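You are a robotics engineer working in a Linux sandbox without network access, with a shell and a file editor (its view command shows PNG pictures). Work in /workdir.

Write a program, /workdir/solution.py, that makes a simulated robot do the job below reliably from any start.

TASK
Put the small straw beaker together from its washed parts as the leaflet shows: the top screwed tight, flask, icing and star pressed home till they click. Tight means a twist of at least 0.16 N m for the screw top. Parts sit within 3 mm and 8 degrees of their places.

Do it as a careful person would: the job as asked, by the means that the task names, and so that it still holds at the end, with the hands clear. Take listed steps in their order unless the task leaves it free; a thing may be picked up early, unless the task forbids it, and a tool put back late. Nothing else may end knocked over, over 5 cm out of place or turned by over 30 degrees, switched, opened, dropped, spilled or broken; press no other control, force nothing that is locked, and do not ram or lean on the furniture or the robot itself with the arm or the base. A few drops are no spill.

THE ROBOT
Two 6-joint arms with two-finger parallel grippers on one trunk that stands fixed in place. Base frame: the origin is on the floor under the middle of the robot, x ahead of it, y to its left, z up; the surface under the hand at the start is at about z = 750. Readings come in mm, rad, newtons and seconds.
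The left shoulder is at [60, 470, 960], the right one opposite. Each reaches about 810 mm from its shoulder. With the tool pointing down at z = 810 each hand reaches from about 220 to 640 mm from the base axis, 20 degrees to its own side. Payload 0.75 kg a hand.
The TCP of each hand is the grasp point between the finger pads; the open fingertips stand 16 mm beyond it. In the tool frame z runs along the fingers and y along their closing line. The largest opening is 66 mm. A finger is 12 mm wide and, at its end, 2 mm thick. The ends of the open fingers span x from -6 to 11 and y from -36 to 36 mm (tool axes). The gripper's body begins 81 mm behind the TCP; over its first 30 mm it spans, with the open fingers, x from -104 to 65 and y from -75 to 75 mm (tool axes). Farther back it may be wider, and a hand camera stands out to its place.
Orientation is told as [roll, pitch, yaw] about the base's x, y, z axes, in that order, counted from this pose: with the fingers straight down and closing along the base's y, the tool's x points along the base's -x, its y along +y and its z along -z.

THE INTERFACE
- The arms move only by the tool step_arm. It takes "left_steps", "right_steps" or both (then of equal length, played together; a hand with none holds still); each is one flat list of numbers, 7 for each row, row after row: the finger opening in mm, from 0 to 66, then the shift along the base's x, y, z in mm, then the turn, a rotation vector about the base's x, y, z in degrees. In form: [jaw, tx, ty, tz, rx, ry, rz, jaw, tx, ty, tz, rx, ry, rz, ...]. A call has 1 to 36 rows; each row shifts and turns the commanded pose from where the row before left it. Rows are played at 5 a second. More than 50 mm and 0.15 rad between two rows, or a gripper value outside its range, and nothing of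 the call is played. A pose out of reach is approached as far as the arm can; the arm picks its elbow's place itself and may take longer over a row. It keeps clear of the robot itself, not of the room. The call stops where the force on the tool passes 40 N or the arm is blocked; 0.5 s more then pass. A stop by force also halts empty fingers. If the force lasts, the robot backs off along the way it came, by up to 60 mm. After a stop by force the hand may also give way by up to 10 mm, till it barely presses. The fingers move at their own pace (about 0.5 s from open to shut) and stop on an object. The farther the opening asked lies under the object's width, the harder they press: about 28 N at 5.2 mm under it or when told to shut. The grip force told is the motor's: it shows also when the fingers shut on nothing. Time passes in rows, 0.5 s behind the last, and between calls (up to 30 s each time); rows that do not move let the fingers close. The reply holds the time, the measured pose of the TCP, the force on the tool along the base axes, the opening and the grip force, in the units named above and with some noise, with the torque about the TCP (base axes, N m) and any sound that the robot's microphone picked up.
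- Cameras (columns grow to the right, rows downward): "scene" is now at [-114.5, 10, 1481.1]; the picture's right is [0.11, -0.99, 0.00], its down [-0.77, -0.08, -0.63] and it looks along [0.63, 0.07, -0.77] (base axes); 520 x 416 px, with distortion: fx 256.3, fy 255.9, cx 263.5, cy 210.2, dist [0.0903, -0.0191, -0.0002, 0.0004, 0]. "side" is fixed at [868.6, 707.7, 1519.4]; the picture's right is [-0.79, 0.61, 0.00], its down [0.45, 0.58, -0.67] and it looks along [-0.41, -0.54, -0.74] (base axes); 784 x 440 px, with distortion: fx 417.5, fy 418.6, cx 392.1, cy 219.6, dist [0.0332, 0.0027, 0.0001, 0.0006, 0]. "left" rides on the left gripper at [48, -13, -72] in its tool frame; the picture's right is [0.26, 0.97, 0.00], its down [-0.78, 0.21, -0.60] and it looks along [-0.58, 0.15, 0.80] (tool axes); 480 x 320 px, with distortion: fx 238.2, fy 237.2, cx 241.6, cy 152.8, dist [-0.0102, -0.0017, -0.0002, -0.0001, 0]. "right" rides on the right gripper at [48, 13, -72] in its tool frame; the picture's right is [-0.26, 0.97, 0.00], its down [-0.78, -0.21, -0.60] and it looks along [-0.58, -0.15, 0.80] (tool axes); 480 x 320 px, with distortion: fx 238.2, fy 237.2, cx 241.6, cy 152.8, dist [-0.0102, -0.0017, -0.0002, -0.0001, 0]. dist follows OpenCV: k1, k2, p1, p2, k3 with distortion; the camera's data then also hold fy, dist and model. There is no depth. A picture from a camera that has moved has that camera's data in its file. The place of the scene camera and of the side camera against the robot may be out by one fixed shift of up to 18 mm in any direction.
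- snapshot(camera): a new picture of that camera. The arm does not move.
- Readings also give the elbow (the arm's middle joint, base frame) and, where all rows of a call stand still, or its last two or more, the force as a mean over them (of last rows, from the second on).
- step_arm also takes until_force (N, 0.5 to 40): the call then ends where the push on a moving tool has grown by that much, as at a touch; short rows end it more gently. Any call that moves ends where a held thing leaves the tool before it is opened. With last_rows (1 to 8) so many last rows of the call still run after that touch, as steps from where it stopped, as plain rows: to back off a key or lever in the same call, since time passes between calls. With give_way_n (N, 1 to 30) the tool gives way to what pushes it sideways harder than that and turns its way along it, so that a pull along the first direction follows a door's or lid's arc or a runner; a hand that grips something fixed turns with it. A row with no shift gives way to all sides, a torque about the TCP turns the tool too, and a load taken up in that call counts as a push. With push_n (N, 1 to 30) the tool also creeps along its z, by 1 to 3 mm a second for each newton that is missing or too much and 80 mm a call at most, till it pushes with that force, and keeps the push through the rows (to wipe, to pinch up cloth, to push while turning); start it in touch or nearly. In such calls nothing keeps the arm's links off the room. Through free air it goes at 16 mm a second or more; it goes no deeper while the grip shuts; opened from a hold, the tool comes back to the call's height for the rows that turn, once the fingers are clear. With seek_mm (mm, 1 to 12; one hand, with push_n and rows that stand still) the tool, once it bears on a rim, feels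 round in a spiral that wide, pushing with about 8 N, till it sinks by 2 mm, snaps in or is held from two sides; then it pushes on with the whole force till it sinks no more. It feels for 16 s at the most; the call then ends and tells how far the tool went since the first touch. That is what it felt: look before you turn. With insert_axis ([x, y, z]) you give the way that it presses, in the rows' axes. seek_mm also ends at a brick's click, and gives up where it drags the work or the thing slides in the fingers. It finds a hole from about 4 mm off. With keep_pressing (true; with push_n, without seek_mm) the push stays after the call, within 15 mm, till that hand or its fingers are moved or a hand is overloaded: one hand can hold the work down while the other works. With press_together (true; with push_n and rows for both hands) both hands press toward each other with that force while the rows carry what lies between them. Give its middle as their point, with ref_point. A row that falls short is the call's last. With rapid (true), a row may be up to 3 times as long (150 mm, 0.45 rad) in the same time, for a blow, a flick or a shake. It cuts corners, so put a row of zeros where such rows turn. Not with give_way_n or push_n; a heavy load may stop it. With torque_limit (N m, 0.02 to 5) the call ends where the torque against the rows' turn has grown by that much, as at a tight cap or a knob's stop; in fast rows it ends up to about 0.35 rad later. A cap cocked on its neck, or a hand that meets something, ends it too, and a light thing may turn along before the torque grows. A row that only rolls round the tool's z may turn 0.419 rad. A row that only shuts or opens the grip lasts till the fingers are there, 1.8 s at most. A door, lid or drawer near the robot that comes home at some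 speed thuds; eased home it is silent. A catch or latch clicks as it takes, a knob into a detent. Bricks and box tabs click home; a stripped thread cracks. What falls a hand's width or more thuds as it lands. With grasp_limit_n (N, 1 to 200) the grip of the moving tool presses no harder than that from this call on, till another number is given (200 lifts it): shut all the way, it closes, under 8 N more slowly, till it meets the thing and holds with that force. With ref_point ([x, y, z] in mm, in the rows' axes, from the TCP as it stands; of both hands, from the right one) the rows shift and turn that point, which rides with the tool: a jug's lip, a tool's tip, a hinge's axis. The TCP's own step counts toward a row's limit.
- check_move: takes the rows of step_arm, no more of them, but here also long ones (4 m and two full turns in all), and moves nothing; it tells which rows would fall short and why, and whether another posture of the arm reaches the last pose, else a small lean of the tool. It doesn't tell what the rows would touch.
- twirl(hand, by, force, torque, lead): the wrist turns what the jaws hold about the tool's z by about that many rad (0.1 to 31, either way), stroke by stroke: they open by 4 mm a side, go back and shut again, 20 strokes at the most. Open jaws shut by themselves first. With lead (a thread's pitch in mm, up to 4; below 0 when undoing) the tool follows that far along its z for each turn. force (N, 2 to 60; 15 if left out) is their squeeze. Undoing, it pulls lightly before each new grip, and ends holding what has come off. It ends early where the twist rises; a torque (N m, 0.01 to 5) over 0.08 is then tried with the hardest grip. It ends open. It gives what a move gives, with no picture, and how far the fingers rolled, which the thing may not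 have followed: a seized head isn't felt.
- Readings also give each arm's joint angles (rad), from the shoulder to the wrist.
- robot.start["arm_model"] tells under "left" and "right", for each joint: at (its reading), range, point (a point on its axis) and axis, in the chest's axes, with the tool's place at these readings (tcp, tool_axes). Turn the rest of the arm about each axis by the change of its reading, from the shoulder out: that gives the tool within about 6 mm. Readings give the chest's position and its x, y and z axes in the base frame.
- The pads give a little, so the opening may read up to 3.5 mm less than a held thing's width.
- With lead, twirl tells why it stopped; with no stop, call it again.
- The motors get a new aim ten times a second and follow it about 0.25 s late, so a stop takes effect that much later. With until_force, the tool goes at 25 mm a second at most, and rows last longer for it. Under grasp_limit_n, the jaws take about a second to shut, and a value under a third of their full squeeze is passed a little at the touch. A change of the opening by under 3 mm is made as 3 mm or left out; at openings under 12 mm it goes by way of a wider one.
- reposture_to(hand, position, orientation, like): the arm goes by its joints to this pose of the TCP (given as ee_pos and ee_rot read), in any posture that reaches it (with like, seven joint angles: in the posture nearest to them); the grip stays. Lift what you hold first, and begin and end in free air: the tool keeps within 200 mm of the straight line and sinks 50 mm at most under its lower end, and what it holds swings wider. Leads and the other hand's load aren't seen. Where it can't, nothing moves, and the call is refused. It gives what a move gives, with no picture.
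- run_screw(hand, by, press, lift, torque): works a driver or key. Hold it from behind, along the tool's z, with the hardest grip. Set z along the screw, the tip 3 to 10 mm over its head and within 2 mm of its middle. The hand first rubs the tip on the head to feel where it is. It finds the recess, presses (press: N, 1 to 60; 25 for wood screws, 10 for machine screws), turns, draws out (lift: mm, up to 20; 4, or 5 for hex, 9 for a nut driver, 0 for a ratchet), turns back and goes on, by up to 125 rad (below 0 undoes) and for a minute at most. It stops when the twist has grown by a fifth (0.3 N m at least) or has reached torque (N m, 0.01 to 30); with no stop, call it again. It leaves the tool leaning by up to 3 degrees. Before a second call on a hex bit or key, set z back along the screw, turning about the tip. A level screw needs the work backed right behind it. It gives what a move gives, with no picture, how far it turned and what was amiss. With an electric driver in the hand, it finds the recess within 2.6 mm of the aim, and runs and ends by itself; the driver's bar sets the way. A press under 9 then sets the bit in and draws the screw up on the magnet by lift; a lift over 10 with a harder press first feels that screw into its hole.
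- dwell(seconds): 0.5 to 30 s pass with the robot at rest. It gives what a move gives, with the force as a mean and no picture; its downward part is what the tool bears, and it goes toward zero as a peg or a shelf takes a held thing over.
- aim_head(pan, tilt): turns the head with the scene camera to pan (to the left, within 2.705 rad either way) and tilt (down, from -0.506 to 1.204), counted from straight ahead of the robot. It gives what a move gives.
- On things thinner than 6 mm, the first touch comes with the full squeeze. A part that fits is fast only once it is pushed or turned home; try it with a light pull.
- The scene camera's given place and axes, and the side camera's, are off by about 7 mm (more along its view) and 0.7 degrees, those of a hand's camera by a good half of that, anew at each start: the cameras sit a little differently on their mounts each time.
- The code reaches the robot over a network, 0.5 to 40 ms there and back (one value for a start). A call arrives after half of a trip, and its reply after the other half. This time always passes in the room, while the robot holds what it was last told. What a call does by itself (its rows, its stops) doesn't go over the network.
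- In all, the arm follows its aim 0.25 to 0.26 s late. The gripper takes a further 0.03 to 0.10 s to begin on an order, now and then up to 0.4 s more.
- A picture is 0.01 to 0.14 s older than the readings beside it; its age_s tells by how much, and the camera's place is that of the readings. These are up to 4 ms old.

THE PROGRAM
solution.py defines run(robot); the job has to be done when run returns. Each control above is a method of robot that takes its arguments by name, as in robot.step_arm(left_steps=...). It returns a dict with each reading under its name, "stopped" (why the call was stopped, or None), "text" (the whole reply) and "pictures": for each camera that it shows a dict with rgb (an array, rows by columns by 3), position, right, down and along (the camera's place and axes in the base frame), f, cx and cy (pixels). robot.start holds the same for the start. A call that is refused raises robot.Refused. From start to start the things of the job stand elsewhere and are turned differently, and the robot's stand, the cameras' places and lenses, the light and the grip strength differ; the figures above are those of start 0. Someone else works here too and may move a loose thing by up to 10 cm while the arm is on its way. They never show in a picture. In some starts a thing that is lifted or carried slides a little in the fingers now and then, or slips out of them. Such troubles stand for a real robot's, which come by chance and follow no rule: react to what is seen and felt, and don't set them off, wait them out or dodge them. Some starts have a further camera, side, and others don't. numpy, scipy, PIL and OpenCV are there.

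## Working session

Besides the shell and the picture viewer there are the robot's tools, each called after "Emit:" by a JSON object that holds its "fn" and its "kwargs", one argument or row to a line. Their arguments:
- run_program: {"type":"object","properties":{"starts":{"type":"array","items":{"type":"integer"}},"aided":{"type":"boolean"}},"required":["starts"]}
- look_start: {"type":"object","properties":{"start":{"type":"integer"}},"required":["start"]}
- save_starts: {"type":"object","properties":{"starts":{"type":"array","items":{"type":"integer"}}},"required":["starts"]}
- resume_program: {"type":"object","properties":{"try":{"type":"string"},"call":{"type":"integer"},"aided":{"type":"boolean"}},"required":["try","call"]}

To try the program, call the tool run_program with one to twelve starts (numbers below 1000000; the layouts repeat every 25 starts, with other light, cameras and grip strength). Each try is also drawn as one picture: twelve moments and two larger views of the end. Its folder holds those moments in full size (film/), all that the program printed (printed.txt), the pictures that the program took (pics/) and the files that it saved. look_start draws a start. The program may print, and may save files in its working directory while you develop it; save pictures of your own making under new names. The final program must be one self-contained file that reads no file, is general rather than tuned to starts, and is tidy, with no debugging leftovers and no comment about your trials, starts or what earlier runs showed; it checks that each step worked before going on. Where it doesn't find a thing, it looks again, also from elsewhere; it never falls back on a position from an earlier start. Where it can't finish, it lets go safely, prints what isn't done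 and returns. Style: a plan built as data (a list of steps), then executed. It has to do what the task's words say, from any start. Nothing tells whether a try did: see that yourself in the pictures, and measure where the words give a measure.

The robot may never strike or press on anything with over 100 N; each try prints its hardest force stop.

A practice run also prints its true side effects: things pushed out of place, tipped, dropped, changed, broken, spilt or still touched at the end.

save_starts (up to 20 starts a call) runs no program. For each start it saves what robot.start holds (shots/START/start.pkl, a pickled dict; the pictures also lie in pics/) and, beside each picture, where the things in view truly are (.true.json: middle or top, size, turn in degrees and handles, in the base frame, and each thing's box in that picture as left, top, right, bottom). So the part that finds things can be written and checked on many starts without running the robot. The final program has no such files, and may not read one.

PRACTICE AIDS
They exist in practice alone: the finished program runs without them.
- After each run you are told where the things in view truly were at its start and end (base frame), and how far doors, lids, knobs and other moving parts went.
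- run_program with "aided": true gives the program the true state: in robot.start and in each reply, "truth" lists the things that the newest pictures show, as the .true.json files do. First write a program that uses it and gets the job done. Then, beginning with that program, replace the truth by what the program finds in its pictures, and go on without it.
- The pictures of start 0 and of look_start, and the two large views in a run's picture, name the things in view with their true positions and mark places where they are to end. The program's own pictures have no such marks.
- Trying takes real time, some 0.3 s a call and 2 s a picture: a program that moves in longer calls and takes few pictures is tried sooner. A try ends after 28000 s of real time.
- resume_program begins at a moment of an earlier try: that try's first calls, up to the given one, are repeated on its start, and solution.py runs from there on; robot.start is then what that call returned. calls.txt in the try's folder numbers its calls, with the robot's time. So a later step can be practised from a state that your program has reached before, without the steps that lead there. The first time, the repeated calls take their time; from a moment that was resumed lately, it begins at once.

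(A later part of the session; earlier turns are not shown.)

```bash
cd /workdir && cat dev/k.sh dev/build.py dev/ed.py dev/off.py dev/run_dev.py dev/hooks.py; cat src/f_grasp.py
```

```text
#!/bin/bash
# usage: k.sh run-pattern [from] [to]   key lines
d=$(ls -d /workdir/runs/${1:-0}* | tail -1); echo $d; grep -E "^[0-9]+ (pick|SETBACK|misfit|screw|square|twirled|== [a-z]+ |Trace| [a-z]+ attempt| shut| pinched|  >> (heard|stopped))" $d/notes.txt | awk -v t=${2:-0} -v u=${3:-99999} '$1>=t && $1<=u' | sed 's/np.float64//g; s/array//g; s/  */ /g; s/ direct True//; s/ tool z.*//; s/ force [0-9.]* at.*//; s/ at ((.*//; s/ w [0-9.]* ((.*//; s/stopped in row.*hand): //; s/; the commanded.*//; s/ cpu [0-9]*//' | sed -E 's/([0-9]\.[0-9][0-9])[0-9]+/\1/g; s/^[0-9]+ (shut|pinched|misfit|>>|[a-z]+ attempt|twirled|square)/\1/' | cut -c1-110 | awk '{ if ($2=="==" || $2=="SETBACK") printf "\n%s", $0; else printf " | %s", $0 } END {print ""}'
import sys,glob,re
src=''.join(open(f).read() for f in sorted(glob.glob('/workdir/src/*.py')))
if sys.argv[1:2]==['final']:
    src=''.join(l for l in src.splitlines(True) if '#dbg' not in l)
else:
    stop=sys.argv[1] if len(sys.argv)>1 else 'None'; res=repr('/workdir/runs/'+sys.argv[2]) if len(sys.argv)>2 and sys.argv[2]!='-' else 'None'
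    src+=open('/workdir/dev/hooks.py').read()+f'STOP={stop}\nRESUME={res}\n'+open('/workdir/dev/run_dev.py').read()
    if len(sys.argv)>3: src+=open(sys.argv[3]).read()
open('/workdir/solution.py','w').write(src); compile(src,'s','exec'); print(len(src.splitlines()),'lines')
if len(sys.argv)>2 and sys.argv[2]!='-':
    import pickle; print('resume at call',pickle.load(open('/workdir/runs/'+sys.argv[2],'rb')).get('calls'))
def sub(f,a,b,n=1):
    f='/workdir/'+f; s=open(f).read(); assert a in s,(f,a); open(f,'w').write(s.replace(a,b) if n==0 else s.replace(a,b,n))
from core import *
exec(open('/workdir/dev/hooks.py').read())
def note(t): print(t)
class R: pass
def offline(run,name):
    import glob
    d=sorted(glob.glob(f'/workdir/runs/{run}*'))[-1]
    S=pickle.load(open(f'{d}/state_{name}.pkl','rb')); r=R(); r.start=S.get('reading') or load_views(os.path.basename(d))[-1][2]; r.Refused=Exception
    return load_job(r,f'{d}/state_{name}.pkl')

def run(robot):
    try:
        if RESUME: job=load_job(robot,RESUME)
        else: job=Job(robot)
        for step in PLAN[len(job.built):STOP]:
            save_state(job,step.part if isinstance(step,Step) else 'align_'+step.part)
            if not job.achieve(step): break
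        save_state(job,'end')
        if STOP is None: job.withdraw()
        print('built',len(job.built),'t',DBG['t'])
    except Exception:
        note(traceback.format_exc()); save_state(job,'fail'); print(traceback.format_exc()[-400:])


# ---------------------------------------------------------------- development hooks
import pickle, time, os, traceback
NAMES=dict(boot='boot',band='band',collar='collar',sieve='sieve',seal='seal',straw='straw',loop='loop',flask='flask',top='screw top',icing='icing',star='star',board='board',leaflet='leaflet')
DBG=dict(t=0,views=[],truth={},n=0,notes=None,calls=0,cpu=time.process_time(),t0=time.time())
def note(text):
    if DBG['notes'] is None: DBG['notes']=open('notes.txt','w')
    DBG['notes'].write(f"{DBG['t']:.0f} {text}\n"); DBG['notes'].flush()
def take_truth(reply):
    for t in reply.get('truth') or []:
        for n in NAMES:
            if NAMES[n] in t['name']: DBG['truth'][n]=t
def log_reply(reply,rig=None,args={}):
    for h,a in rig.arms.items():
        if h+'_steps' in args:
            with open('joints.pkl','ab') as f: pickle.dump((h,reply['t'],a.aim,a.posture.pose,a.joints,a.force,reply[h+'_wrist_torque'],len(args[h+'_steps'])//7),f)
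    DBG['t']=reply['t']; DBG['calls']+=1; take_truth(reply)
    for line in reply['text'].split('\n'):
        if not line.startswith(('t:','left_','right_','left joints al','right joints al','chest','head ','stops so')) and line.strip(): note('  >> '+line[:300])
def log_view(rig,hand,reply):
    take_truth(reply); DBG['calls']+=reply is not rig.robot.start
    P=dict(reply['pictures'][hand]); P['rgb']=cv2.imencode('.png',P['rgb'])[1]
    with open('views.pkl','ab') as f: pickle.dump((hand,P,{k:v for k,v in rig.reading.items() if k not in('pictures','truth')},dict(DBG['truth'])),f)
    DBG['n']+=1
def home_of(n,t):
    c=np.array(t['centre']); yaw=t['yaw']*DEG; R=turn(yaw*Z)
    if n=='leaflet': return frame([*(c-96.5*R[:,1])[:2],750],R)
    if n=='board': return frame([c[0],c[1],750],R)
    if n=='flask' and t['tilt']>45: R=R@turn(np.pi/2*Y)
    else: R=R@turn(t['tilt']*DEG*X)
    return frame(c-R@PARTS[n].mesh.centre,R)
def overlay(view,matches,s=2):
    im=cv2.resize((255*np.clip(view.rgb/255,0,1)**.75).astype(np.uint8)[:,:,::-1],None,fx=s,fy=s,interpolation=cv2.INTER_CUBIC)
    for m in matches:
        if m.view is not view or not len(m.points): continue
        px=view.project(apply(view.sees(m.body),m.points)); r=m.misses()
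        for p,w,e,o in zip(px,m.weights,r,m.outer):
            c=((0,255,0) if o else (255,255,0)) if abs(e)<1 and w>.25 else (0,0,255)
            cv2.circle(im,tuple(((p+.5)*s*8-4).astype(int)),7,c,-1,cv2.LINE_AA,3)
    return im
def describe(job,b):
    P=job.rig.arms[b.hand].pose@b.pose if b.hand else b.pose; t=DBG['truth'].get(b.part.name)
    return f"{b.part.name} at {P[:3,3].round(1)} tilt {angle_between(P[:3,2],Z)/DEG:.1f} d {b.x[:3].round(1)} {(b.x[3:6]/DEG).round(1)} sq {b.x[6]:.2f}"+(f" true-est {(t['centre']-apply(P,b.part.mesh.centre)).round(1)} tilt {t['tilt']}" if t else '')
def sketch(job,views,matches,bodies):
    for k,v in enumerate(views): cv2.imwrite(f"m{DBG['n']:03d}_{k}_{bodies[0].part.name}.jpg",overlay(v,matches))
    for b in [b for b in bodies if b.part.name not in list(job.built)[1:-1]]: note(f"  m{DBG['n']:03d} {support(matches,b):.2f} {describe(job,b)}")
    if len(bodies)>2: note('  parts '+' '.join(f"{b.part.name} {support(matches,b):.2f} {b.x[:3].round(1)}" for b in bodies if b.part.name in list(job.built)[1:]))
def dbg_offset(step):
    if step.part=='seal' and DBG.get('seal_off'):
        DBG['seal_off']=False; a=np.random.uniform(0,6.3); note(f'OFFSET seal {a:.1f}'); return turn(a*Z)@X*2.5+2.5*Z
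    return np.zeros(3)
def dbg_yaw(step):
    return DBG.get('yaws',{}).get(step.part,0)*DEG if isinstance(step,Step) else 0
def peek(job,hand,tag):
    v=job.rig.view(hand); cv2.imwrite(f"m{DBG['n']:03d}_{tag}.jpg",overlay(v,[]))
    note('  truth '+'; '.join(f"{n} {t['centre']} {t['tilt']}° {t['foot_top_z']}" for n,t in DBG['truth'].items() if n in list(job.built)[-1:]+[a.held.part.name for a in job.arms if a.held]))
def save_state(job,name):
    S=dict(calls=DBG['calls'],clicks=job.rig.clicks,tight=job.tight,last_seen=job.last_seen,built=dict(job.built),things={n:b.pose for n,b in job.things.items()},arms=[(a.calibration.x.copy(),a.calibration.told_mount,a.aim,a.jaw) for a in job.arms],truth=dict(DBG['truth']),held=[a.held and (a.held.part.name,a.held.pose,a.held.x[6],[*a.held.part.grips,*a.held.part.shifting].index(a.hold.grip)) for a in job.arms],reading={k:v for k,v in job.rig.reading.items() if k not in('pictures','truth')})
    pickle.dump(S,open(f'state_{name}.pkl','wb')); note(f"== {name} call {DBG['calls']} cpu {time.process_time()-DBG['cpu']:.0f} real {time.time()-DBG['t0']:.0f}")
def load_job(robot,path):
    S=pickle.load(open(path,'rb')); job=Job.__new__(Job); rig=job.rig=Rig.__new__(Rig); rig.robot,rig.reading,rig.clicks=robot,robot.start,S.get('clicks',0); job.rounds=itertools.count(); job.board_drawn=False; job.tight,job.presses,job.setback,job.last_seen=S.get('tight',False),0,None,S.get('last_seen',{})
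    if 'left_ee_pos' not in rig.reading: rig.reading=robot.dwell(seconds=.5)
    rig.arms={h:Arm(rig,h) for h in HANDS}; job.arms=list(rig.arms.values())
    for a,(x,m,aim,jaw) in zip(job.arms,S['arms']): a.calibration.x[:]=x; a.calibration.told_mount=m; a.aim=aim; a.jaw=jaw; a.slack=np.zeros(6)
    DBG['calls']=S.get('calls',0); job.built={}
    for st in PLAN[:len(S['built'])]: job.built[st.part]=job.built.get(st.onto,0)+st.seat
    pass; job.things={n:Body(PARTS[n],P) for n,P in S['things'].items()}; DBG['truth']=S['truth']
    for a,h in zip(job.arms,S.get('held',())):
        if h: a.held=Body(PARTS[h[0]],h[1],HELD,a.hand,h[2]); a.hold=Hold([*PARTS[h[0]].grips,*PARTS[h[0]].shifting][h[3]],h[1])
    return job


# ---------------------------------------------------------------- choosing grasps and viewpoints


@dataclass
class Hold:
    """A way to hold a part: its pose in the tool's frame."""
    grip: Grip
    pose: np.ndarray
    lean: float = 0.0
    spin: float = 0.0


@dataclass
class Move:
    """A grasp, and the pose that the part is to be set down in; stopovers are given if that is not yet its place."""
    cost: float
    part: Part
    arm: Arm
    hold: Hold
    opening: float
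    place: np.ndarray
    stopovers: list = None


def holds_of(grips):
    for grip in grips:
        for lean, spin in itertools.product(grip.leans, grip.spins):
            rotation = turn(grip.cant * DEG * Y) @ tool_rotation(spin * DEG, lean * DEG)
            contact = [grip.aside, grip.across, grip.height] + grip.closing * rotation[:, 1]
            tool = frame(contact - rotation @ grip.pad, rotation)
            yield Hold(grip, inverse(tool), lean, spin)


def best_opening(arm, joints, width, room, extras=(8, 14, 24)):
    """The opening round a part of that width that leaves the most room, and that room."""
    openings = sorted({min(OPEN, width + extra) for extra in extras}, reverse=True)
    gaps = [room.gap(arm, joints, opening) for opening in openings]
    best = int(np.argmax(np.round(gaps)))
    return openings[best], gaps[best]


def best_place(arm, part, hold, places, rise, room, margin=0.8):
    """The cost and the pose of the place that suits the hold best, coming down from rise above it."""
    options, across = [], heading(hold.pose[1, :2])
    for cost, place in places:
        lying = not part.symmetry and abs(place[2, 2]) < 0.99
        for spin in (-across, np.pi - across) if lying else (0,):
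            tool = place @ frame(rotation=turn(spin * Z)) @ inverse(hold.pose)
            low, high = arm.solve(tool), arm.solve(shifted(tool, (rise + 15) * Z))
            if max(strain(low), strain(high)) < np.inf and np.abs(high - low).max() < 1.0:
                options.append((cost + max(strain(low), strain(high)), tool @ hold.pose, low, high))
    load = apply(hold.pose, part.sparse)
    for cost, place, low, high in sorted(options, key=lambda option: option[0]):
        opening = hold.grip.width + (0 if hold.grip.closing else 4)
        if (min(room.gap(arm, joints, opening) for joints in (low, (low + high) / 2)) > margin
                and room.gap(arm, high, opening, load) > 6):
            return cost, place
    return np.inf, None


def placer(part, places, rise, others):
    """best_place for a given arm and hold, worked out once; holds that differ by a round part's spin count as one."""
    room, known = Room(others), {}

    def placing(arm, hold):
        key = (arm.hand, id(hold.grip), hold.lean, hold.spin * bool(part.symmetry))
        if key not in known:
            known[key] = best_place(arm, part, hold, places, rise, room)
        return known[key]

    return placing


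def best_grasp(arms, body, grips, others, placing=lambda arm, hold: (0, None), upright=1):
    """The best way to take hold of the body, counting in what placing it will cost; None if there is none.

    upright is how much it matters that the fingers lie along the part's axis.
    """
    options = []
    for hold in holds_of(grips):
        tool = body.pose @ inverse(hold.pose)
        if tool[2, 2] < 0.05 and abs(tool[2, 1]) < 0.55:
            for arm in arms:
                joints = arm.solve(tool)
                leaning = upright * ((hold.lean / 40) ** 2 + (hold.lean < 0) * 0.5) + (1 - upright) * 3 * (1 + tool[2, 2])
                options.append((hold.grip.cost + leaning + strain(joints) + 12 * tool[2, 1] ** 2, arm, hold, tool, joints))
    own = apply(body.pose, body.part.cloud)
    room, whole = Room(others), Room([*others, own])
    best = Move(np.inf, body.part, None, None, 0, None)
    for cost, arm, hold, tool, joints in sorted(options, key=lambda option: option[0]):
        if cost >= best.cost:
            break
        if strain(arm.solve(backed_off(tool, 60))) == np.inf or whole.gap(arm, joints, hold.grip.width + 6) < 0.3:
            continue
        further, place = placing(arm, hold)
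        if cost + further >= best.cost:
            continue
        opening, gap = best_opening(arm, joints, hold.grip.width, whole)
        above = [arm.solve(backed_off(tool, distance)) for distance in (12, 30, 60)]
        gap = min(gap, room.gap(arm, joints, hold.grip.width) + 1, *(whole.gap(arm, each, opening) for each in above))
        if gap >= 0.5 and cost + further + 4 / gap < best.cost:
            best = Move(cost + further + 4 / gap, body.part, arm, hold, opening, place)
    return best if best.arm else None


def vantages(arm, point, room, elevation, distances):
    """For each heading the best posture from which the arm's camera sees the point: (cost, heading, joints)."""
    camera, found = arm.calibration.mount()[:3, 3], []
    for yaw in np.arange(-180, 180, 15) * DEG:
        options = []
        for ray, slope, distance in itertools.product((18, 28, 38), (-8, 0, 10, 20), distances):
            rotation = tool_rotation(yaw, (90 - elevation - slope - ray) * DEG)
            eye = point - distance * rotation @ [-np.sin(ray * DEG), 0, np.cos(ray * DEG)]
            joints = arm.solve(frame(eye - rotation @ (camera * [1, 0, 1]), rotation))
            options.append((strain(joints) + distance / 50 + (slope / 14) ** 2 + (ray == 18), joints, eye))
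        for cost, joints, eye in sorted(options, key=lambda option: option[0]):
            if cost < np.inf and room.gap(arm, joints, OPEN) > 24 and not room.hides(eye, point, 48):
                found.append((cost, yaw, joints))
                break
    return found


def two_vantages(arm, point, room, elevation, distances):
    """Two postures that see the point from different sides, the nearer one first; none if it is hidden."""
    pairs = [(a[0] + b[0] + 3 / (np.sin(a[1] - b[1]) ** 2 + 0.01), a[2], b[2])
             for a, b in itertools.combinations_with_replacement(vantages(arm, point, room, elevation, distances), 2)]
    return sorted(min(pairs, key=lambda pair: pair[0], default=[])[1:], key=lambda joints: np.abs(joints - arm.joints).sum())
```

```bash
cd /workdir && cat src/c_vision.py
```

```text
# ---------------------------------------------------------------- fitting models to pictures

RESTING = (15, 15, 0.4, 0.3 * DEG, 0.3 * DEG, 15 * DEG)
LOOSE = (8, 8, 0.8, 1.5 * DEG, 1.5 * DEG, 10 * DEG)
HELD = (2, 2, 2, 4 * DEG, 4 * DEG, 4 * DEG)


class Unknown:
    """Numbers to be estimated, with the spread that is expected of them around zero."""

    def __init__(self, spread):
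        self.spread = np.array(spread, float)
        self.x = np.zeros(len(spread))


@dataclass
class Posture:
    """An arm as its motors tell it."""
    pose: np.ndarray
    joints: np.ndarray
    width: float


class Calibration(Unknown):
    """How an arm and its camera differ from their readings: base pose, joint zeros, camera mount."""

    def __init__(self, hand):
        super().__init__([6, 6, 3, DEG, DEG, 1.5 * DEG, DEG, DEG, 2 * DEG, 2 * DEG, 2 * DEG,
                          3, 3, 3, 0.6 * DEG, 0.6 * DEG, 0.6 * DEG])
        self.hand = hand
        self.told_mount = None

    def base(self):
        rotation, shoulder = turn(self.x[3:6]), SHOULDER[self.hand]
        return frame(shoulder + self.x[:3] - rotation @ shoulder, rotation)

    def zeros(self):
        return np.append(0, self.x[6:11])

    def correction(self, joints):
        true = self.base() @ forward(self.hand, joints + self.zeros())[0]
        return true @ inverse(forward(self.hand, joints)[0])

    def tool(self, posture):
        return self.correction(posture.joints) @ posture.pose

    def mount(self):
        return self.told_mount @ frame(self.x[11:14], turn(self.x[14:17]))


class Body(Unknown):
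    """A thing in the room, in a hand or on a base; x shifts it, turns it about its middle and squashes it in the grip."""

    def __init__(self, part, home, spread=RESTING, hand=None, squash=0.0, base=None):
        super().__init__([*spread, 0.1 if hand and part.soft else 1e-4])
        self.x[6] = squash
        self.part, self.home, self.hand, self.base = part, home, hand, base
        self.pivot = apply(home, part.mesh.centre)

    @property
    def pose(self):
        rotation = turn(self.x[3:6])
        pose = frame(self.pivot + self.x[:3] - rotation @ self.pivot, rotation) @ self.home
        return self.base.pose @ pose if self.base else pose

    @property
    def centre(self):
        return apply(self.pose, self.part.mesh.centre)

    def anew(self, spread):
        return Body(self.part, self.pose, spread, self.hand, self.x[6])

    def pose_in(self, view):
        return view.tool(self.hand) @ np.diag([1, 1 - self.x[6], 1, 1]) @ self.pose if self.hand else self.pose


class HandPiece:
    """A finger (side 1 or -1), placed by the opening read with each picture, or the gripper's body (side 0)."""

    def __init__(self, hand, side):
        self.part, self.hand, self.side = HAND_PIECES[side], hand, side
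        self.base = None

    def pose_in(self, view):
        return view.tool(self.hand) @ frame(self.side * view.postures[self.hand].width / 2 * Y)


class View(Unknown):
    """A hand camera's picture; x is the small error of the pose that it was taken from."""

    def __init__(self, hand, picture, postures, calibrations):
        super().__init__([0.3, 0.3, 0.3, 0.06 * DEG, 0.06 * DEG, 0.06 * DEG])
        self.hand, self.postures, self.calibrations = hand, postures, calibrations
        axes = np.column_stack([picture["right"], picture["down"], picture["along"]])
        self.told = frame(picture["position"], Rotation.from_matrix(axes).as_matrix())
        self.focal = np.array([picture["f"], picture.get("fy", picture["f"])])
        self.middle = np.array([picture["cx"], picture["cy"]])
        self.radial = picture.get("dist", (0, 0))[:2]
        self.height, self.width = picture["rgb"].shape[:2]
        self.fingers = [HandPiece(hand, side) for side in (-1, 1)]
        self.hands = self.fingers + [HandPiece(OTHER[hand], side) for side in (-1, 0, 1)]
        self.rgb = balanced(picture["rgb"])

    def tool(self, hand):
        calibration, posture = self.calibrations[hand], self.postures[hand]
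        if hand != self.hand:
            return calibration.tool(posture)
        told = self.told @ frame(self.x[:3], turn(self.x[3:])) @ inverse(calibration.told_mount)
        return calibration.correction(posture.joints) @ told

    def camera(self):
        return self.tool(self.hand) @ self.calibrations[self.hand].mount()

    def sees(self, body):
        """The body's pose in the camera's frame."""
        return inverse(self.camera()) @ body.pose_in(self)

    def project(self, points):
        flat = points[..., :2] / np.maximum(points[..., 2:], 1.0)
        square = np.minimum((flat ** 2).sum(-1, keepdims=True), 2.0)
        return flat * (1 + square * (self.radial[0] + square * self.radial[1])) * self.focal + self.middle

    def inside(self, pixels, margin=0):
        return np.all((pixels >= margin) & (pixels <= [self.width - 1 - margin, self.height - 1 - margin]), -1)

    def shows(self, body):
        """Whether some of the body is within the picture, and near enough to be of use."""
        points = apply(self.sees(body), body.part.sparse)
        return (self.inside(self.project(points), 4) & (points[:, 2] > 20) & (points[:, 2] < 700)).any()

    def triangles(self, body):
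        """The body's faces that are turned to the camera, in the camera's frame."""
        pose, mesh = self.sees(body), body.part.mesh
        corners = apply(pose, mesh.vertices)[mesh.faces[mesh.facing(inverse(pose)[:3, 3])]]
        return corners[corners[:, :, 2].min(1) > 3]

    def mask(self, *bodies):
        mask = np.zeros((self.height, self.width), np.uint8)
        for body in bodies:
            for corners in np.clip(self.project(self.triangles(body)) * 8, -1e5, 1e5).round().astype(np.int32):
                cv2.fillConvexPoly(mask, corners, 1, shift=3)
        return mask


def balanced(rgb):
    """The picture with its commonest colour, the table's, made neutral."""
    rgb = rgb.astype(np.float32)
    pixels = rgb[::4, ::4].reshape(-1, 3)
    light = pixels.mean(1)
    pixels = pixels[(light >= np.percentile(light, 45)) & (light < 245)]
    if len(pixels) == 0:
        return rgb
    level = np.median(pixels.mean(1))
    cast = np.median(pixels / (pixels.mean(1, keepdims=True) + 1e-3), axis=0)
    return (rgb / np.maximum(cast, 0.3) * (120 / max(level, 20))).astype(np.float32)


def likeness(rgb, part):
    """From 0 to 1: how much these colours are the part's."""
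    ratio = chroma(rgb) / part.colour
    strength = np.clip((np.abs(ratio) - 0.25) / 0.35, 0, 1)
    return strength * np.exp(-(np.angle(ratio) / 0.35) ** 4)


def covered(points, triangles, slack):
    """Which points, in the camera's frame, lie behind one of the triangles."""
    if len(points) == 0:
        return np.zeros(0, bool)
    rays = points / points[:, 2:]
    flat = triangles[:, :, :2] / triangles[:, :, 2:]
    near = np.all((flat.max(1) >= rays[:, :2].min(0)) & (flat.min(1) <= rays[:, :2].max(0)), 1)
    triangles = triangles[near & (np.abs(np.linalg.det(triangles)) > 1e-3)]
    shares = np.linalg.inv(triangles).astype(np.float32)
    a, b, c = (rays.astype(np.float32) @ shares[:, :, k].T for k in range(3))
    return ((a >= 0) & (b >= 0) & (c >= 0) & ((a + b + c) * (points[:, 2:] - slack) > 1)).any(1)


def outline(view, body, others):
    """Visible points of the body's edges, their normals in the picture, and which bound its shape."""
    pose, mesh = view.sees(body), body.part.mesh
    front = mesh.facing(inverse(pose)[:3, 3])[mesh.sides]
    ends = apply(pose, mesh.vertices)[mesh.edges]
    rim = front[:, 0] != front[:, 1]
    chosen = np.flatnonzero((rim | (mesh.sharp & front.all(1))) & (ends[:, :, 2].min(1) > 3))
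    lengths = np.linalg.norm(np.diff(view.project(ends[chosen]), axis=1)[:, 0], axis=1)
    total = np.cumsum(np.minimum(lengths, 600))
    marks = np.arange(1.5, total[-1] if len(total) else 0, 3.0)
    slot = np.searchsorted(total, marks)
    share = ((total[slot] - marks) / np.minimum(lengths[slot], 600))[:, None]
    edge = chosen[slot]
    points = ends[edge, 0] * share + ends[edge, 1] * (1 - share)
    planes = np.cross(ends[edge, 0], ends[edge, 1])
    planes *= -np.sign((planes * apply(pose, mesh.middles[mesh.sides[edge, 0]])).sum(1))[:, None]
    normals = planes[:, :2] / (np.linalg.norm(planes[:, :2], axis=1, keepdims=True) + 1e-9)
    keep = view.inside(view.project(points), 4) & body.part.trusted(apply(inverse(pose), points))
    points, normals, edge, share = points[keep], normals[keep], edge[keep], share[keep]
    step = np.c_[normals / view.focal, np.zeros(len(points))] * points[:, 2:]
    own = view.triangles(body)
    keep = ~covered(points + 0.05 * step, own, 0.6)
    others = [view.triangles(other) for other in others if other.part is not body.part]
    for side in (-2.5, 2.5) if others else ():
        keep &= ~covered(points + side * step, np.vstack(others), -1.5)
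    outer = rim[edge] & ~covered(points + 1.5 * step, own, -1e4)
    return apply(inverse(pose), points[keep]), normals[keep], outer[keep]


@dataclass
class Match:
    """Points of a body's edges and the lines in a picture that they were found on."""
    view: View
    body: Body
    points: np.ndarray
    normals: np.ndarray
    found: np.ndarray
    weights: np.ndarray
    outer: np.ndarray

    def misses(self):
        pixels = self.view.project(apply(self.view.sees(self.body), self.points))
        return ((pixels - self.found) * self.normals).sum(1)

    def agreed(self):
        """Which of the points that bound the body's shape were found where they belong."""
        return ((np.abs(self.misses()) < 1.0) & (self.weights > 0.25))[self.outer]


def match(view, body, others, reach):
    """Looks for each edge point along its normal, up to reach pixels off."""
    part = body.part
    points, normals, outer = outline(view, body, [*others, *view.hands])
    if reach > 3 and not part.clear:
        points, normals, outer = points[outer], normals[outer], outer[outer]
    pixels = view.project(apply(view.sees(body), points))
    if len(points) == 0:
        return Match(view, body, points, normals, pixels, np.zeros(0), outer)
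    offsets = np.arange(-reach - 3, reach + 3.1, 0.5)
    lines = pixels[:, None] + offsets[:, None] * normals[:, None]
    along = (normals[:, ::-1] * [-1, 1])[:, None]
    colours = sum(cv2.remap(view.rgb, (lines + k * along).astype(np.float32), None, cv2.INTER_CUBIC,
                            borderMode=cv2.BORDER_REPLICATE) for k in (-1, 0, 1)) / 3
    within, beyond = colours[:, 3:-9], colours[:, 9:-3]
    slope = colours[:, 7:-5] - colours[:, 5:-7]
    change = beyond - within
    change -= 0.6 * change.mean(-1, keepdims=True)
    contrast = np.linalg.norm(change, axis=-1)
    steepness = np.maximum((slope * change).sum(-1) / (contrast + 1e-6), 0)
    if part.colour is None:
        fitting = np.where(part.stands_out(np.maximum(within, 0)) > part.stands_out(np.maximum(beyond, 0)), 1.0, 0.1)
    else:
        fitting = likeness(colours[:, 2:-10], part) * (1 - 0.6 * likeness(colours[:, 10:-2], part))
    fitting = np.where(outer[:, None], fitting, 0.4)
    offsets = offsets[6:-6]
    peak = np.zeros(steepness.shape, bool)
    peak[:, 1:-1] = (steepness[:, 1:-1] >= steepness[:, :-2]) & (steepness[:, 1:-1] > steepness[:, 2:])
    quality = peak * fitting * steepness / (steepness + 6)
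    best = np.clip(np.argmax(quality * np.exp(-0.5 * (offsets / reach) ** 2), 1), 1, len(offsets) - 2)
    rows = np.arange(len(points))
    before, top, after = (steepness[rows, best + k] for k in (-1, 0, 1))
    offset = offsets[best] + 0.25 * np.clip((after - before) / (2 * top - before - after + 1e-6), -1, 1)
    weights = np.where(top > 2.5, quality[rows, best], 0)
    return Match(view, body, points, normals, pixels + offset[:, None] * normals, weights, outer)


def adjust(matches, unknowns, tolerance=0.7, rounds=3):
    """Robust least squares of the unknowns on the matched edges; gives their covariance."""
    sizes = np.cumsum([0] + [len(unknown.x) for unknown in unknowns])
    columns = {id(unknown): np.arange(a, b) for unknown, a, b in zip(unknowns, sizes, sizes[1:])}
    prior = np.concatenate([unknown.spread for unknown in unknowns]) ** -2.0
    matches = [m for m in matches if len(m.points)]
    links = [sensitivity(m, [u for u in unknowns if bears_on(u, m)]) for m in matches]
    for _ in range(rounds):
        normal = np.diag(prior)
        gradient = prior * np.concatenate([unknown.x for unknown in unknowns])
        for m, (used, link) in zip(matches, links):
            if not used:
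                continue
            seen = apply(m.view.sees(m.body), m.points)
            pull = m.normals * m.view.focal / seen[:, 2:]
            pull = np.c_[pull, -(pull * seen[:, :2]).sum(1) / seen[:, 2]]
            jacobian = (pull[:, :, None] * np.c_[seen, np.ones(len(seen))][:, None]).reshape(-1, 12) @ link
            misses = ((m.view.project(seen) - m.found) * m.normals).sum(1)
            weights = m.weights / (1 + (misses / tolerance) ** 2) ** 2 / max(tolerance, 0.8) ** 2
            index = np.concatenate([columns[id(unknown)] for unknown in used])
            normal[np.ix_(index, index)] += jacobian.T @ (jacobian * weights[:, None])
            gradient[index] += jacobian.T @ (misses * weights)
        step = np.linalg.solve(normal, -gradient)
        for unknown in unknowns:
            unknown.x += step[columns[id(unknown)]]
    return np.linalg.inv(normal)


def bears_on(unknown, m):
    if isinstance(unknown, Calibration):
        return unknown.hand in (m.view.hand, m.body.hand)
    return unknown is m.view or unknown is m.body or unknown is m.body.base


def sensitivity(m, unknowns, step=1e-5):
    """How the body moves in the camera's frame with each of the unknown numbers."""
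    back, changes = inverse(m.view.sees(m.body)), []
    for unknown in unknowns:
        for k in range(len(unknown.x)):
            unknown.x[k] += step
            changes.append((m.view.sees(m.body) @ back - np.eye(4))[:3].ravel() / step)
            unknown.x[k] -= step
    return unknowns, np.array(changes).T


def refine(views, bodies, others, reaches=(12, 6, 3, 2), moving_views=True):
    """Fits the bodies to the pictures, from coarse to fine; gives the last matches."""
    for reach in reaches:
        matches = [match(view, body, others, reach) for view in views for body in bodies]
        adjust(matches, [*bodies, *views] if moving_views else bodies, max(reach / 3, 0.5))
    return matches


def support(matches, *bodies, doubt=4):
    """The share of the bodies' visible outline that the pictures bear out."""
    agreed = np.concatenate([[], *(m.agreed() for m in matches if m.body in bodies)])
    return agreed.sum() / (len(agreed) + doubt)


def calibrate_mount(view):
    """Places the camera on its hand by the fingers' edges, trying from several sides."""
    calibration, tried = view.calibrations[view.hand], []
    for start in itertools.product((-4, 0, 4), repeat=3):
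        calibration.x[11:] = [*start, 0, 0, 0]
        for reach in (12, 8, 4):
            matches = [match(view, finger, [], reach) for finger in view.fingers]
            adjust(matches, [calibration], reach / 3, 2)
        tried.append((np.concatenate([m.agreed() for m in matches]).mean(), list(calibration.x)))
        if tried[-1][0] > 0.95:
            break
    calibration.x[:] = max(tried)[1]
```

```bash
cd /workdir && cat src/a_geom.py; cat dev/t6.py; cat dev/core.py; ls runs | tail -12
```

```text
"""Puts the small straw beaker together from its washed parts, as the leaflet shows.

Both hand cameras survey the table. Fitting models of the parts to these pictures finds the parts
and calibrates the arms. Each part is then picked, measured in the hand, lined up over the beaker
by sight, set down by feel and checked. Lengths are in mm, angles in rad.
"""
import itertools
from dataclasses import dataclass, replace

import cv2
import numpy as np
from scipy.spatial import cKDTree
from scipy.spatial.transform import Rotation

# ---------------------------------------------------------------- geometry and kinematics

TABLE = 750.0
X, Y, Z = np.eye(3)
DEG = np.pi / 180
HANDS = ("left", "right")
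OTHER = {"left": "right", "right": "left"}
SIDE = {"left": 1, "right": -1}
SHOULDER = {hand: np.array([60.0, 470.0 * SIDE[hand], 960.0]) for hand in HANDS}
UPPER_ARM, FOREARM, HAND_LENGTH = np.array([59.55, 0.0, 300.0]), 300.0, 199.8
JOINT_LOW = np.array([-3.054, -1.815, 0.035, -3.054, -1.832, -3.054])
JOINT_HIGH = np.array([3.054, 1.221, 3.106, 3.054, 2.199, 3.054])
TOOL_DOWN = np.diag([-1.0, 1.0, -1.0])
OPEN = 66.0


def unit(v):
    return np.asarray(v, float) / np.linalg.norm(v)


def turn(rotvec):
    return cv2.Rodrigues(np.asarray(rotvec, float))[0]


def rotvec_of(rotation):
    return Rotation.from_matrix(rotation).as_rotvec()


def wrap(angle, period=2 * np.pi):
    return (angle + period / 2) % period - period / 2


def heading(v):
    return np.arctan2(v[1], v[0])


def angle_between(a, b):
    return np.arccos(np.clip(np.dot(unit(a), unit(b)), -1, 1))


def swing(a, b):
    """The smallest rotation that takes direction a to direction b."""
    axis = np.cross(a, b)
    return turn(axis / (np.linalg.norm(axis) + 1e-12) * angle_between(a, b))


def frame(position=(0, 0, 0), rotation=np.eye(3)):
    pose = np.eye(4)
    pose[:3, :3], pose[:3, 3] = rotation, position
    return pose


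def inverse(pose):
    return np.linalg.inv(pose)


def shifted(pose, shift):
    return frame(pose[:3, 3] + shift, pose[:3, :3])


def apply(pose, points):
    return np.asarray(points, float) @ pose[:3, :3].T + pose[:3, 3]


def blend(a, b, share):
    rotation = turn(share * rotvec_of(b[:3, :3] @ a[:3, :3].T)) @ a[:3, :3]
    return frame(a[:3, 3] + share * (b[:3, 3] - a[:3, 3]), rotation)


def tool_rotation(yaw, lean=0.0):
    """Fingers down and closing level, their tips leaning toward the heading yaw."""
    return turn(yaw * Z) @ turn(-lean * Y) @ TOOL_DOWN


def forward(hand, q):
    """The tool's pose, the elbow and the wrist at the joint angles q."""
    spin = -SIDE[hand] * Z
    rotation = turn(q[0] * spin) @ turn(q[1] * Y)
    elbow = SHOULDER[hand] + rotation @ UPPER_ARM
    rotation = rotation @ turn(q[2] * Y)
    wrist = elbow + FOREARM * rotation[:, 2]
    rotation = rotation @ turn(q[3] * spin) @ turn(q[4] * Y) @ turn(q[5] * spin)
    return frame(wrist + HAND_LENGTH * rotation[:, 2], rotation), elbow, wrist


def joints_for(hand, pose):
    """Joint angles for a tool pose with the elbow up; None where the wrist is out of reach."""
    wrist = pose[:3, 3] - HAND_LENGTH * pose[:3, 2] - SHOULDER[hand]
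    length, crook = np.linalg.norm(UPPER_ARM), np.arctan2(UPPER_ARM[0], UPPER_ARM[2])
    cosine = (wrist @ wrist - length ** 2 - FOREARM ** 2) / (2 * length * FOREARM)
    if abs(cosine) >= 1:
        return None
    bend, waist = np.arccos(cosine), heading(wrist)
    shoulder = (np.arctan2(np.hypot(*wrist[:2]), wrist[2]) - crook
                - np.arctan2(FOREARM * np.sin(bend), length + FOREARM * cosine))
    rest = (turn(waist * Z) @ turn((shoulder + bend + crook) * Y)).T @ pose[:3, :3]
    sign = -SIDE[hand]
    return np.array([sign * waist, shoulder, bend + crook, sign * heading(rest[:, 2]),
                     np.arccos(np.clip(rest[2, 2], -1, 1)), sign * np.arctan2(rest[2, 1], -rest[2, 0])])


# ---------------------------------------------------------------- meshes


def skin(rings, closed=False):
    """Triangles over a row of vertex rings; the ends are capped unless the row closes on itself."""
    rings = np.asarray(rings, float)
    count, size = rings.shape[:2]
    vertices, faces = rings.reshape(-1, 3), []
    for i, j in itertools.product(range(count - 1 + closed), range(size)):
        a, b = i * size + j, i * size + (j + 1) % size
        c, d = (i + 1) % count * size + (j + 1) % size, (i + 1) % count * size + j
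        faces += [(a, b, c), (a, c, d)]
    if not closed:
        last, centre = (count - 1) * size, len(vertices)
        vertices = np.vstack([vertices, rings[0].mean(0), rings[-1].mean(0)])
        for j in range(size):
            faces += [(centre, (j + 1) % size, j), (centre + 1, last + j, last + (j + 1) % size)]
    faces = np.array(faces)
    return vertices, faces if np.linalg.det(vertices[faces]).sum() > 0 else faces[:, ::-1]


def lathe(profile, hollow=True, at=(0, 0), sides=40):
    """A turned body from (radius, height) points; a hollow one's profile is its wall's section."""
    angles = np.arange(sides) * 2 * np.pi / sides
    return skin([np.c_[at[0] + r * np.cos(angles), at[1] + r * np.sin(angles), np.full(sides, z)]
                 for r, z in profile], hollow)


def ring(inner, outer, low, high, at=(0, 0)):
    return lathe([(inner, low), (outer, low), (outer, high), (inner, high)], at=at)


def box(low, high):
    corners = [(low[0], low[1]), (high[0], low[1]), (high[0], high[1]), (low[0], high[1])]
    return skin([[(x, y, z) for x, y in corners] for z in (low[2], high[2])])


def tube(path, radius):
    """A round bar along (x, z) points."""
    path = np.array([(x, 0.0, z) for x, z in path])
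    angles = np.arange(12)[:, None] * np.pi / 6
    return skin([point + radius * (np.cos(angles) * Y + np.sin(angles) * np.cross(unit(along), Y))
                 for point, along in zip(path, np.gradient(path, axis=0))])


class Mesh:
    """Closed pieces of triangles, with each edge's two faces."""

    def __init__(self, *pieces):
        starts = np.cumsum([0] + [len(vertices) for vertices, _ in pieces])
        self.vertices = np.vstack([vertices for vertices, _ in pieces])
        self.faces = np.vstack([faces + start for (_, faces), start in zip(pieces, starts)])
        corners = self.vertices[self.faces]
        normals = np.cross(corners[:, 1] - corners[:, 0], corners[:, 2] - corners[:, 0])
        self.areas = np.linalg.norm(normals, axis=1) / 2
        self.normals = normals / (2 * self.areas[:, None] + 1e-12)
        self.middles = corners.mean(1)
        pairs = np.sort(np.stack([self.faces, np.roll(self.faces, -1, 1)], 2).reshape(-1, 2), 1)
        order = np.lexsort(pairs.T)
        self.edges, self.sides = pairs[order[::2]], order.reshape(-1, 2) // 3
        self.sharp = (self.normals[self.sides[:, 0]] * self.normals[self.sides[:, 1]]).sum(1) < 0.6
        self.centre = (self.vertices.min(0) + self.vertices.max(0)) / 2
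        self.radius = np.linalg.norm(self.vertices - self.centre, axis=1).max()

    def facing(self, eye):
        return ((eye - self.middles) * self.normals).sum(1) > 0

    def cloud(self, spacing):
        """Points all over the surface, about that far apart."""
        random = np.random.default_rng(0)
        count = int(8 * self.areas.sum() / spacing ** 2)
        faces = random.choice(len(self.faces), count, p=self.areas / self.areas.sum())
        points = (random.dirichlet([1, 1, 1], count)[:, :, None] * self.vertices[self.faces[faces]]).sum(1)
        points = np.vstack([self.vertices, points])
        return points[np.unique(np.round(points / spacing), axis=0, return_index=True)[1]]
from off import *
import core,time
core.note=print; core.DBG=DBG
job=offline('042_start107','surveyed'); cals={a.hand:a.calibration for a in job.arms}; V=[view_of(r,cals) for r in load_views('042_start107')[2:14]]
job.things.update(job.board_at(shifted(job.things['board'].pose,[50,60,0]))); t=time.time(); job.follow_board(V); print(time.time()-t,job.things['seal'].centre)
import os,glob
os.environ.setdefault('OMP_NUM_THREADS','1'); os.environ.setdefault('OPENBLAS_NUM_THREADS','1')
for _f in sorted(glob.glob('/workdir/src/*.py')): exec(compile(open(_f).read(),_f,'exec'))
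import pickle
np.set_printoptions(precision=2,suppress=True,linewidth=170)
def posture_of(o,h): return Posture(frame(o[h+'_ee_pos'],Rotation.from_euler('xyz',o[h+'_ee_rot']).as_matrix()@TOOL_DOWN),np.delete(o[h+'_joint angles'],2),o[h+'_width'])
def views_of(L,cals,first=None):
    V=[];prev=first
    for tag,o in L:
        if 'left_ee_pos' in o: prev=o
        for h,P in o['pictures'].items():
            if h in HANDS:
                v=View(h,P,{k:posture_of(prev,k) for k in HANDS},cals); v.tag=tag; v.raw=P['rgb']; v.truth=o.get('truth'); V.append(v)
    for h in HANDS:
        G=[inverse(v.postures[h].pose)@v.told for v in V if v.hand==h]
        if G: cals[h].told_mount=frame(np.mean(G,0)[:3,3],Rotation.from_matrix(np.mean(G,0)[:3,:3]).as_matrix())
    return V
def draw(view,matches,s=3,crop=None,gamma=.75):
    im=cv2.resize((255*np.clip(view.rgb/255,0,1)**gamma).astype(np.uint8)[:,:,::-1],None,fx=s,fy=s,interpolation=cv2.INTER_CUBIC)
    for m in matches:
        if m.view is not view or not len(m.points): continue
        px=view.project(apply(view.sees(m.body),m.points)); r=m.misses()
        for p,f,w,e,o in zip(px,m.found,m.weights,r,m.outer):
            c=((0,255,0) if o else (255,255,0)) if abs(e)<1 and w>.15 else (0,0,255)
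            cv2.circle(im,tuple(((p+.5)*s*8-4).astype(int)),8,c,-1,cv2.LINE_AA,3)
    if crop is not None:
        x,y,w,h=crop; x=int(np.clip(x-w/2,0,view.width-w)); y=int(np.clip(y-h/2,0,view.height-h)); im=im[y*s:(y+h)*s,x*s:(x+w)*s]
    return im
def load_views(d):
    L=[]
    with open(f'/workdir/runs/{d}/views.pkl','rb') as f:
        while True:
            try: L.append(pickle.load(f))
            except EOFError: return L
def load_state(d,name):
    S=pickle.load(open(f'/workdir/runs/{d}/state_{name}.pkl','rb')); cals={h:Calibration(h) for h in HANDS}
    for h,a in zip(HANDS,S['arms']): cals[h].x[:]=a[0]; cals[h].told_mount=a[1]
    return S,cals
def view_of(rec,cals):
    h,P,o,t=rec; P=dict(P); P['rgb']=cv2.imdecode(P['rgb'],1); v=View(h,P,{k:posture_of(o,k) for k in HANDS},cals); v.truth=t; v.reading=o; return v
def load_all(p):
    L=[]
    with open(p,'rb') as f:
        while True:
            try: L.append(pickle.load(f))
            except EOFError: return L
041_start123
042_start106
042_start107
042_start108
042_start148
043_start148
044_start148
045_start148
046_start206
046_start209
046_start210
046_start211
```

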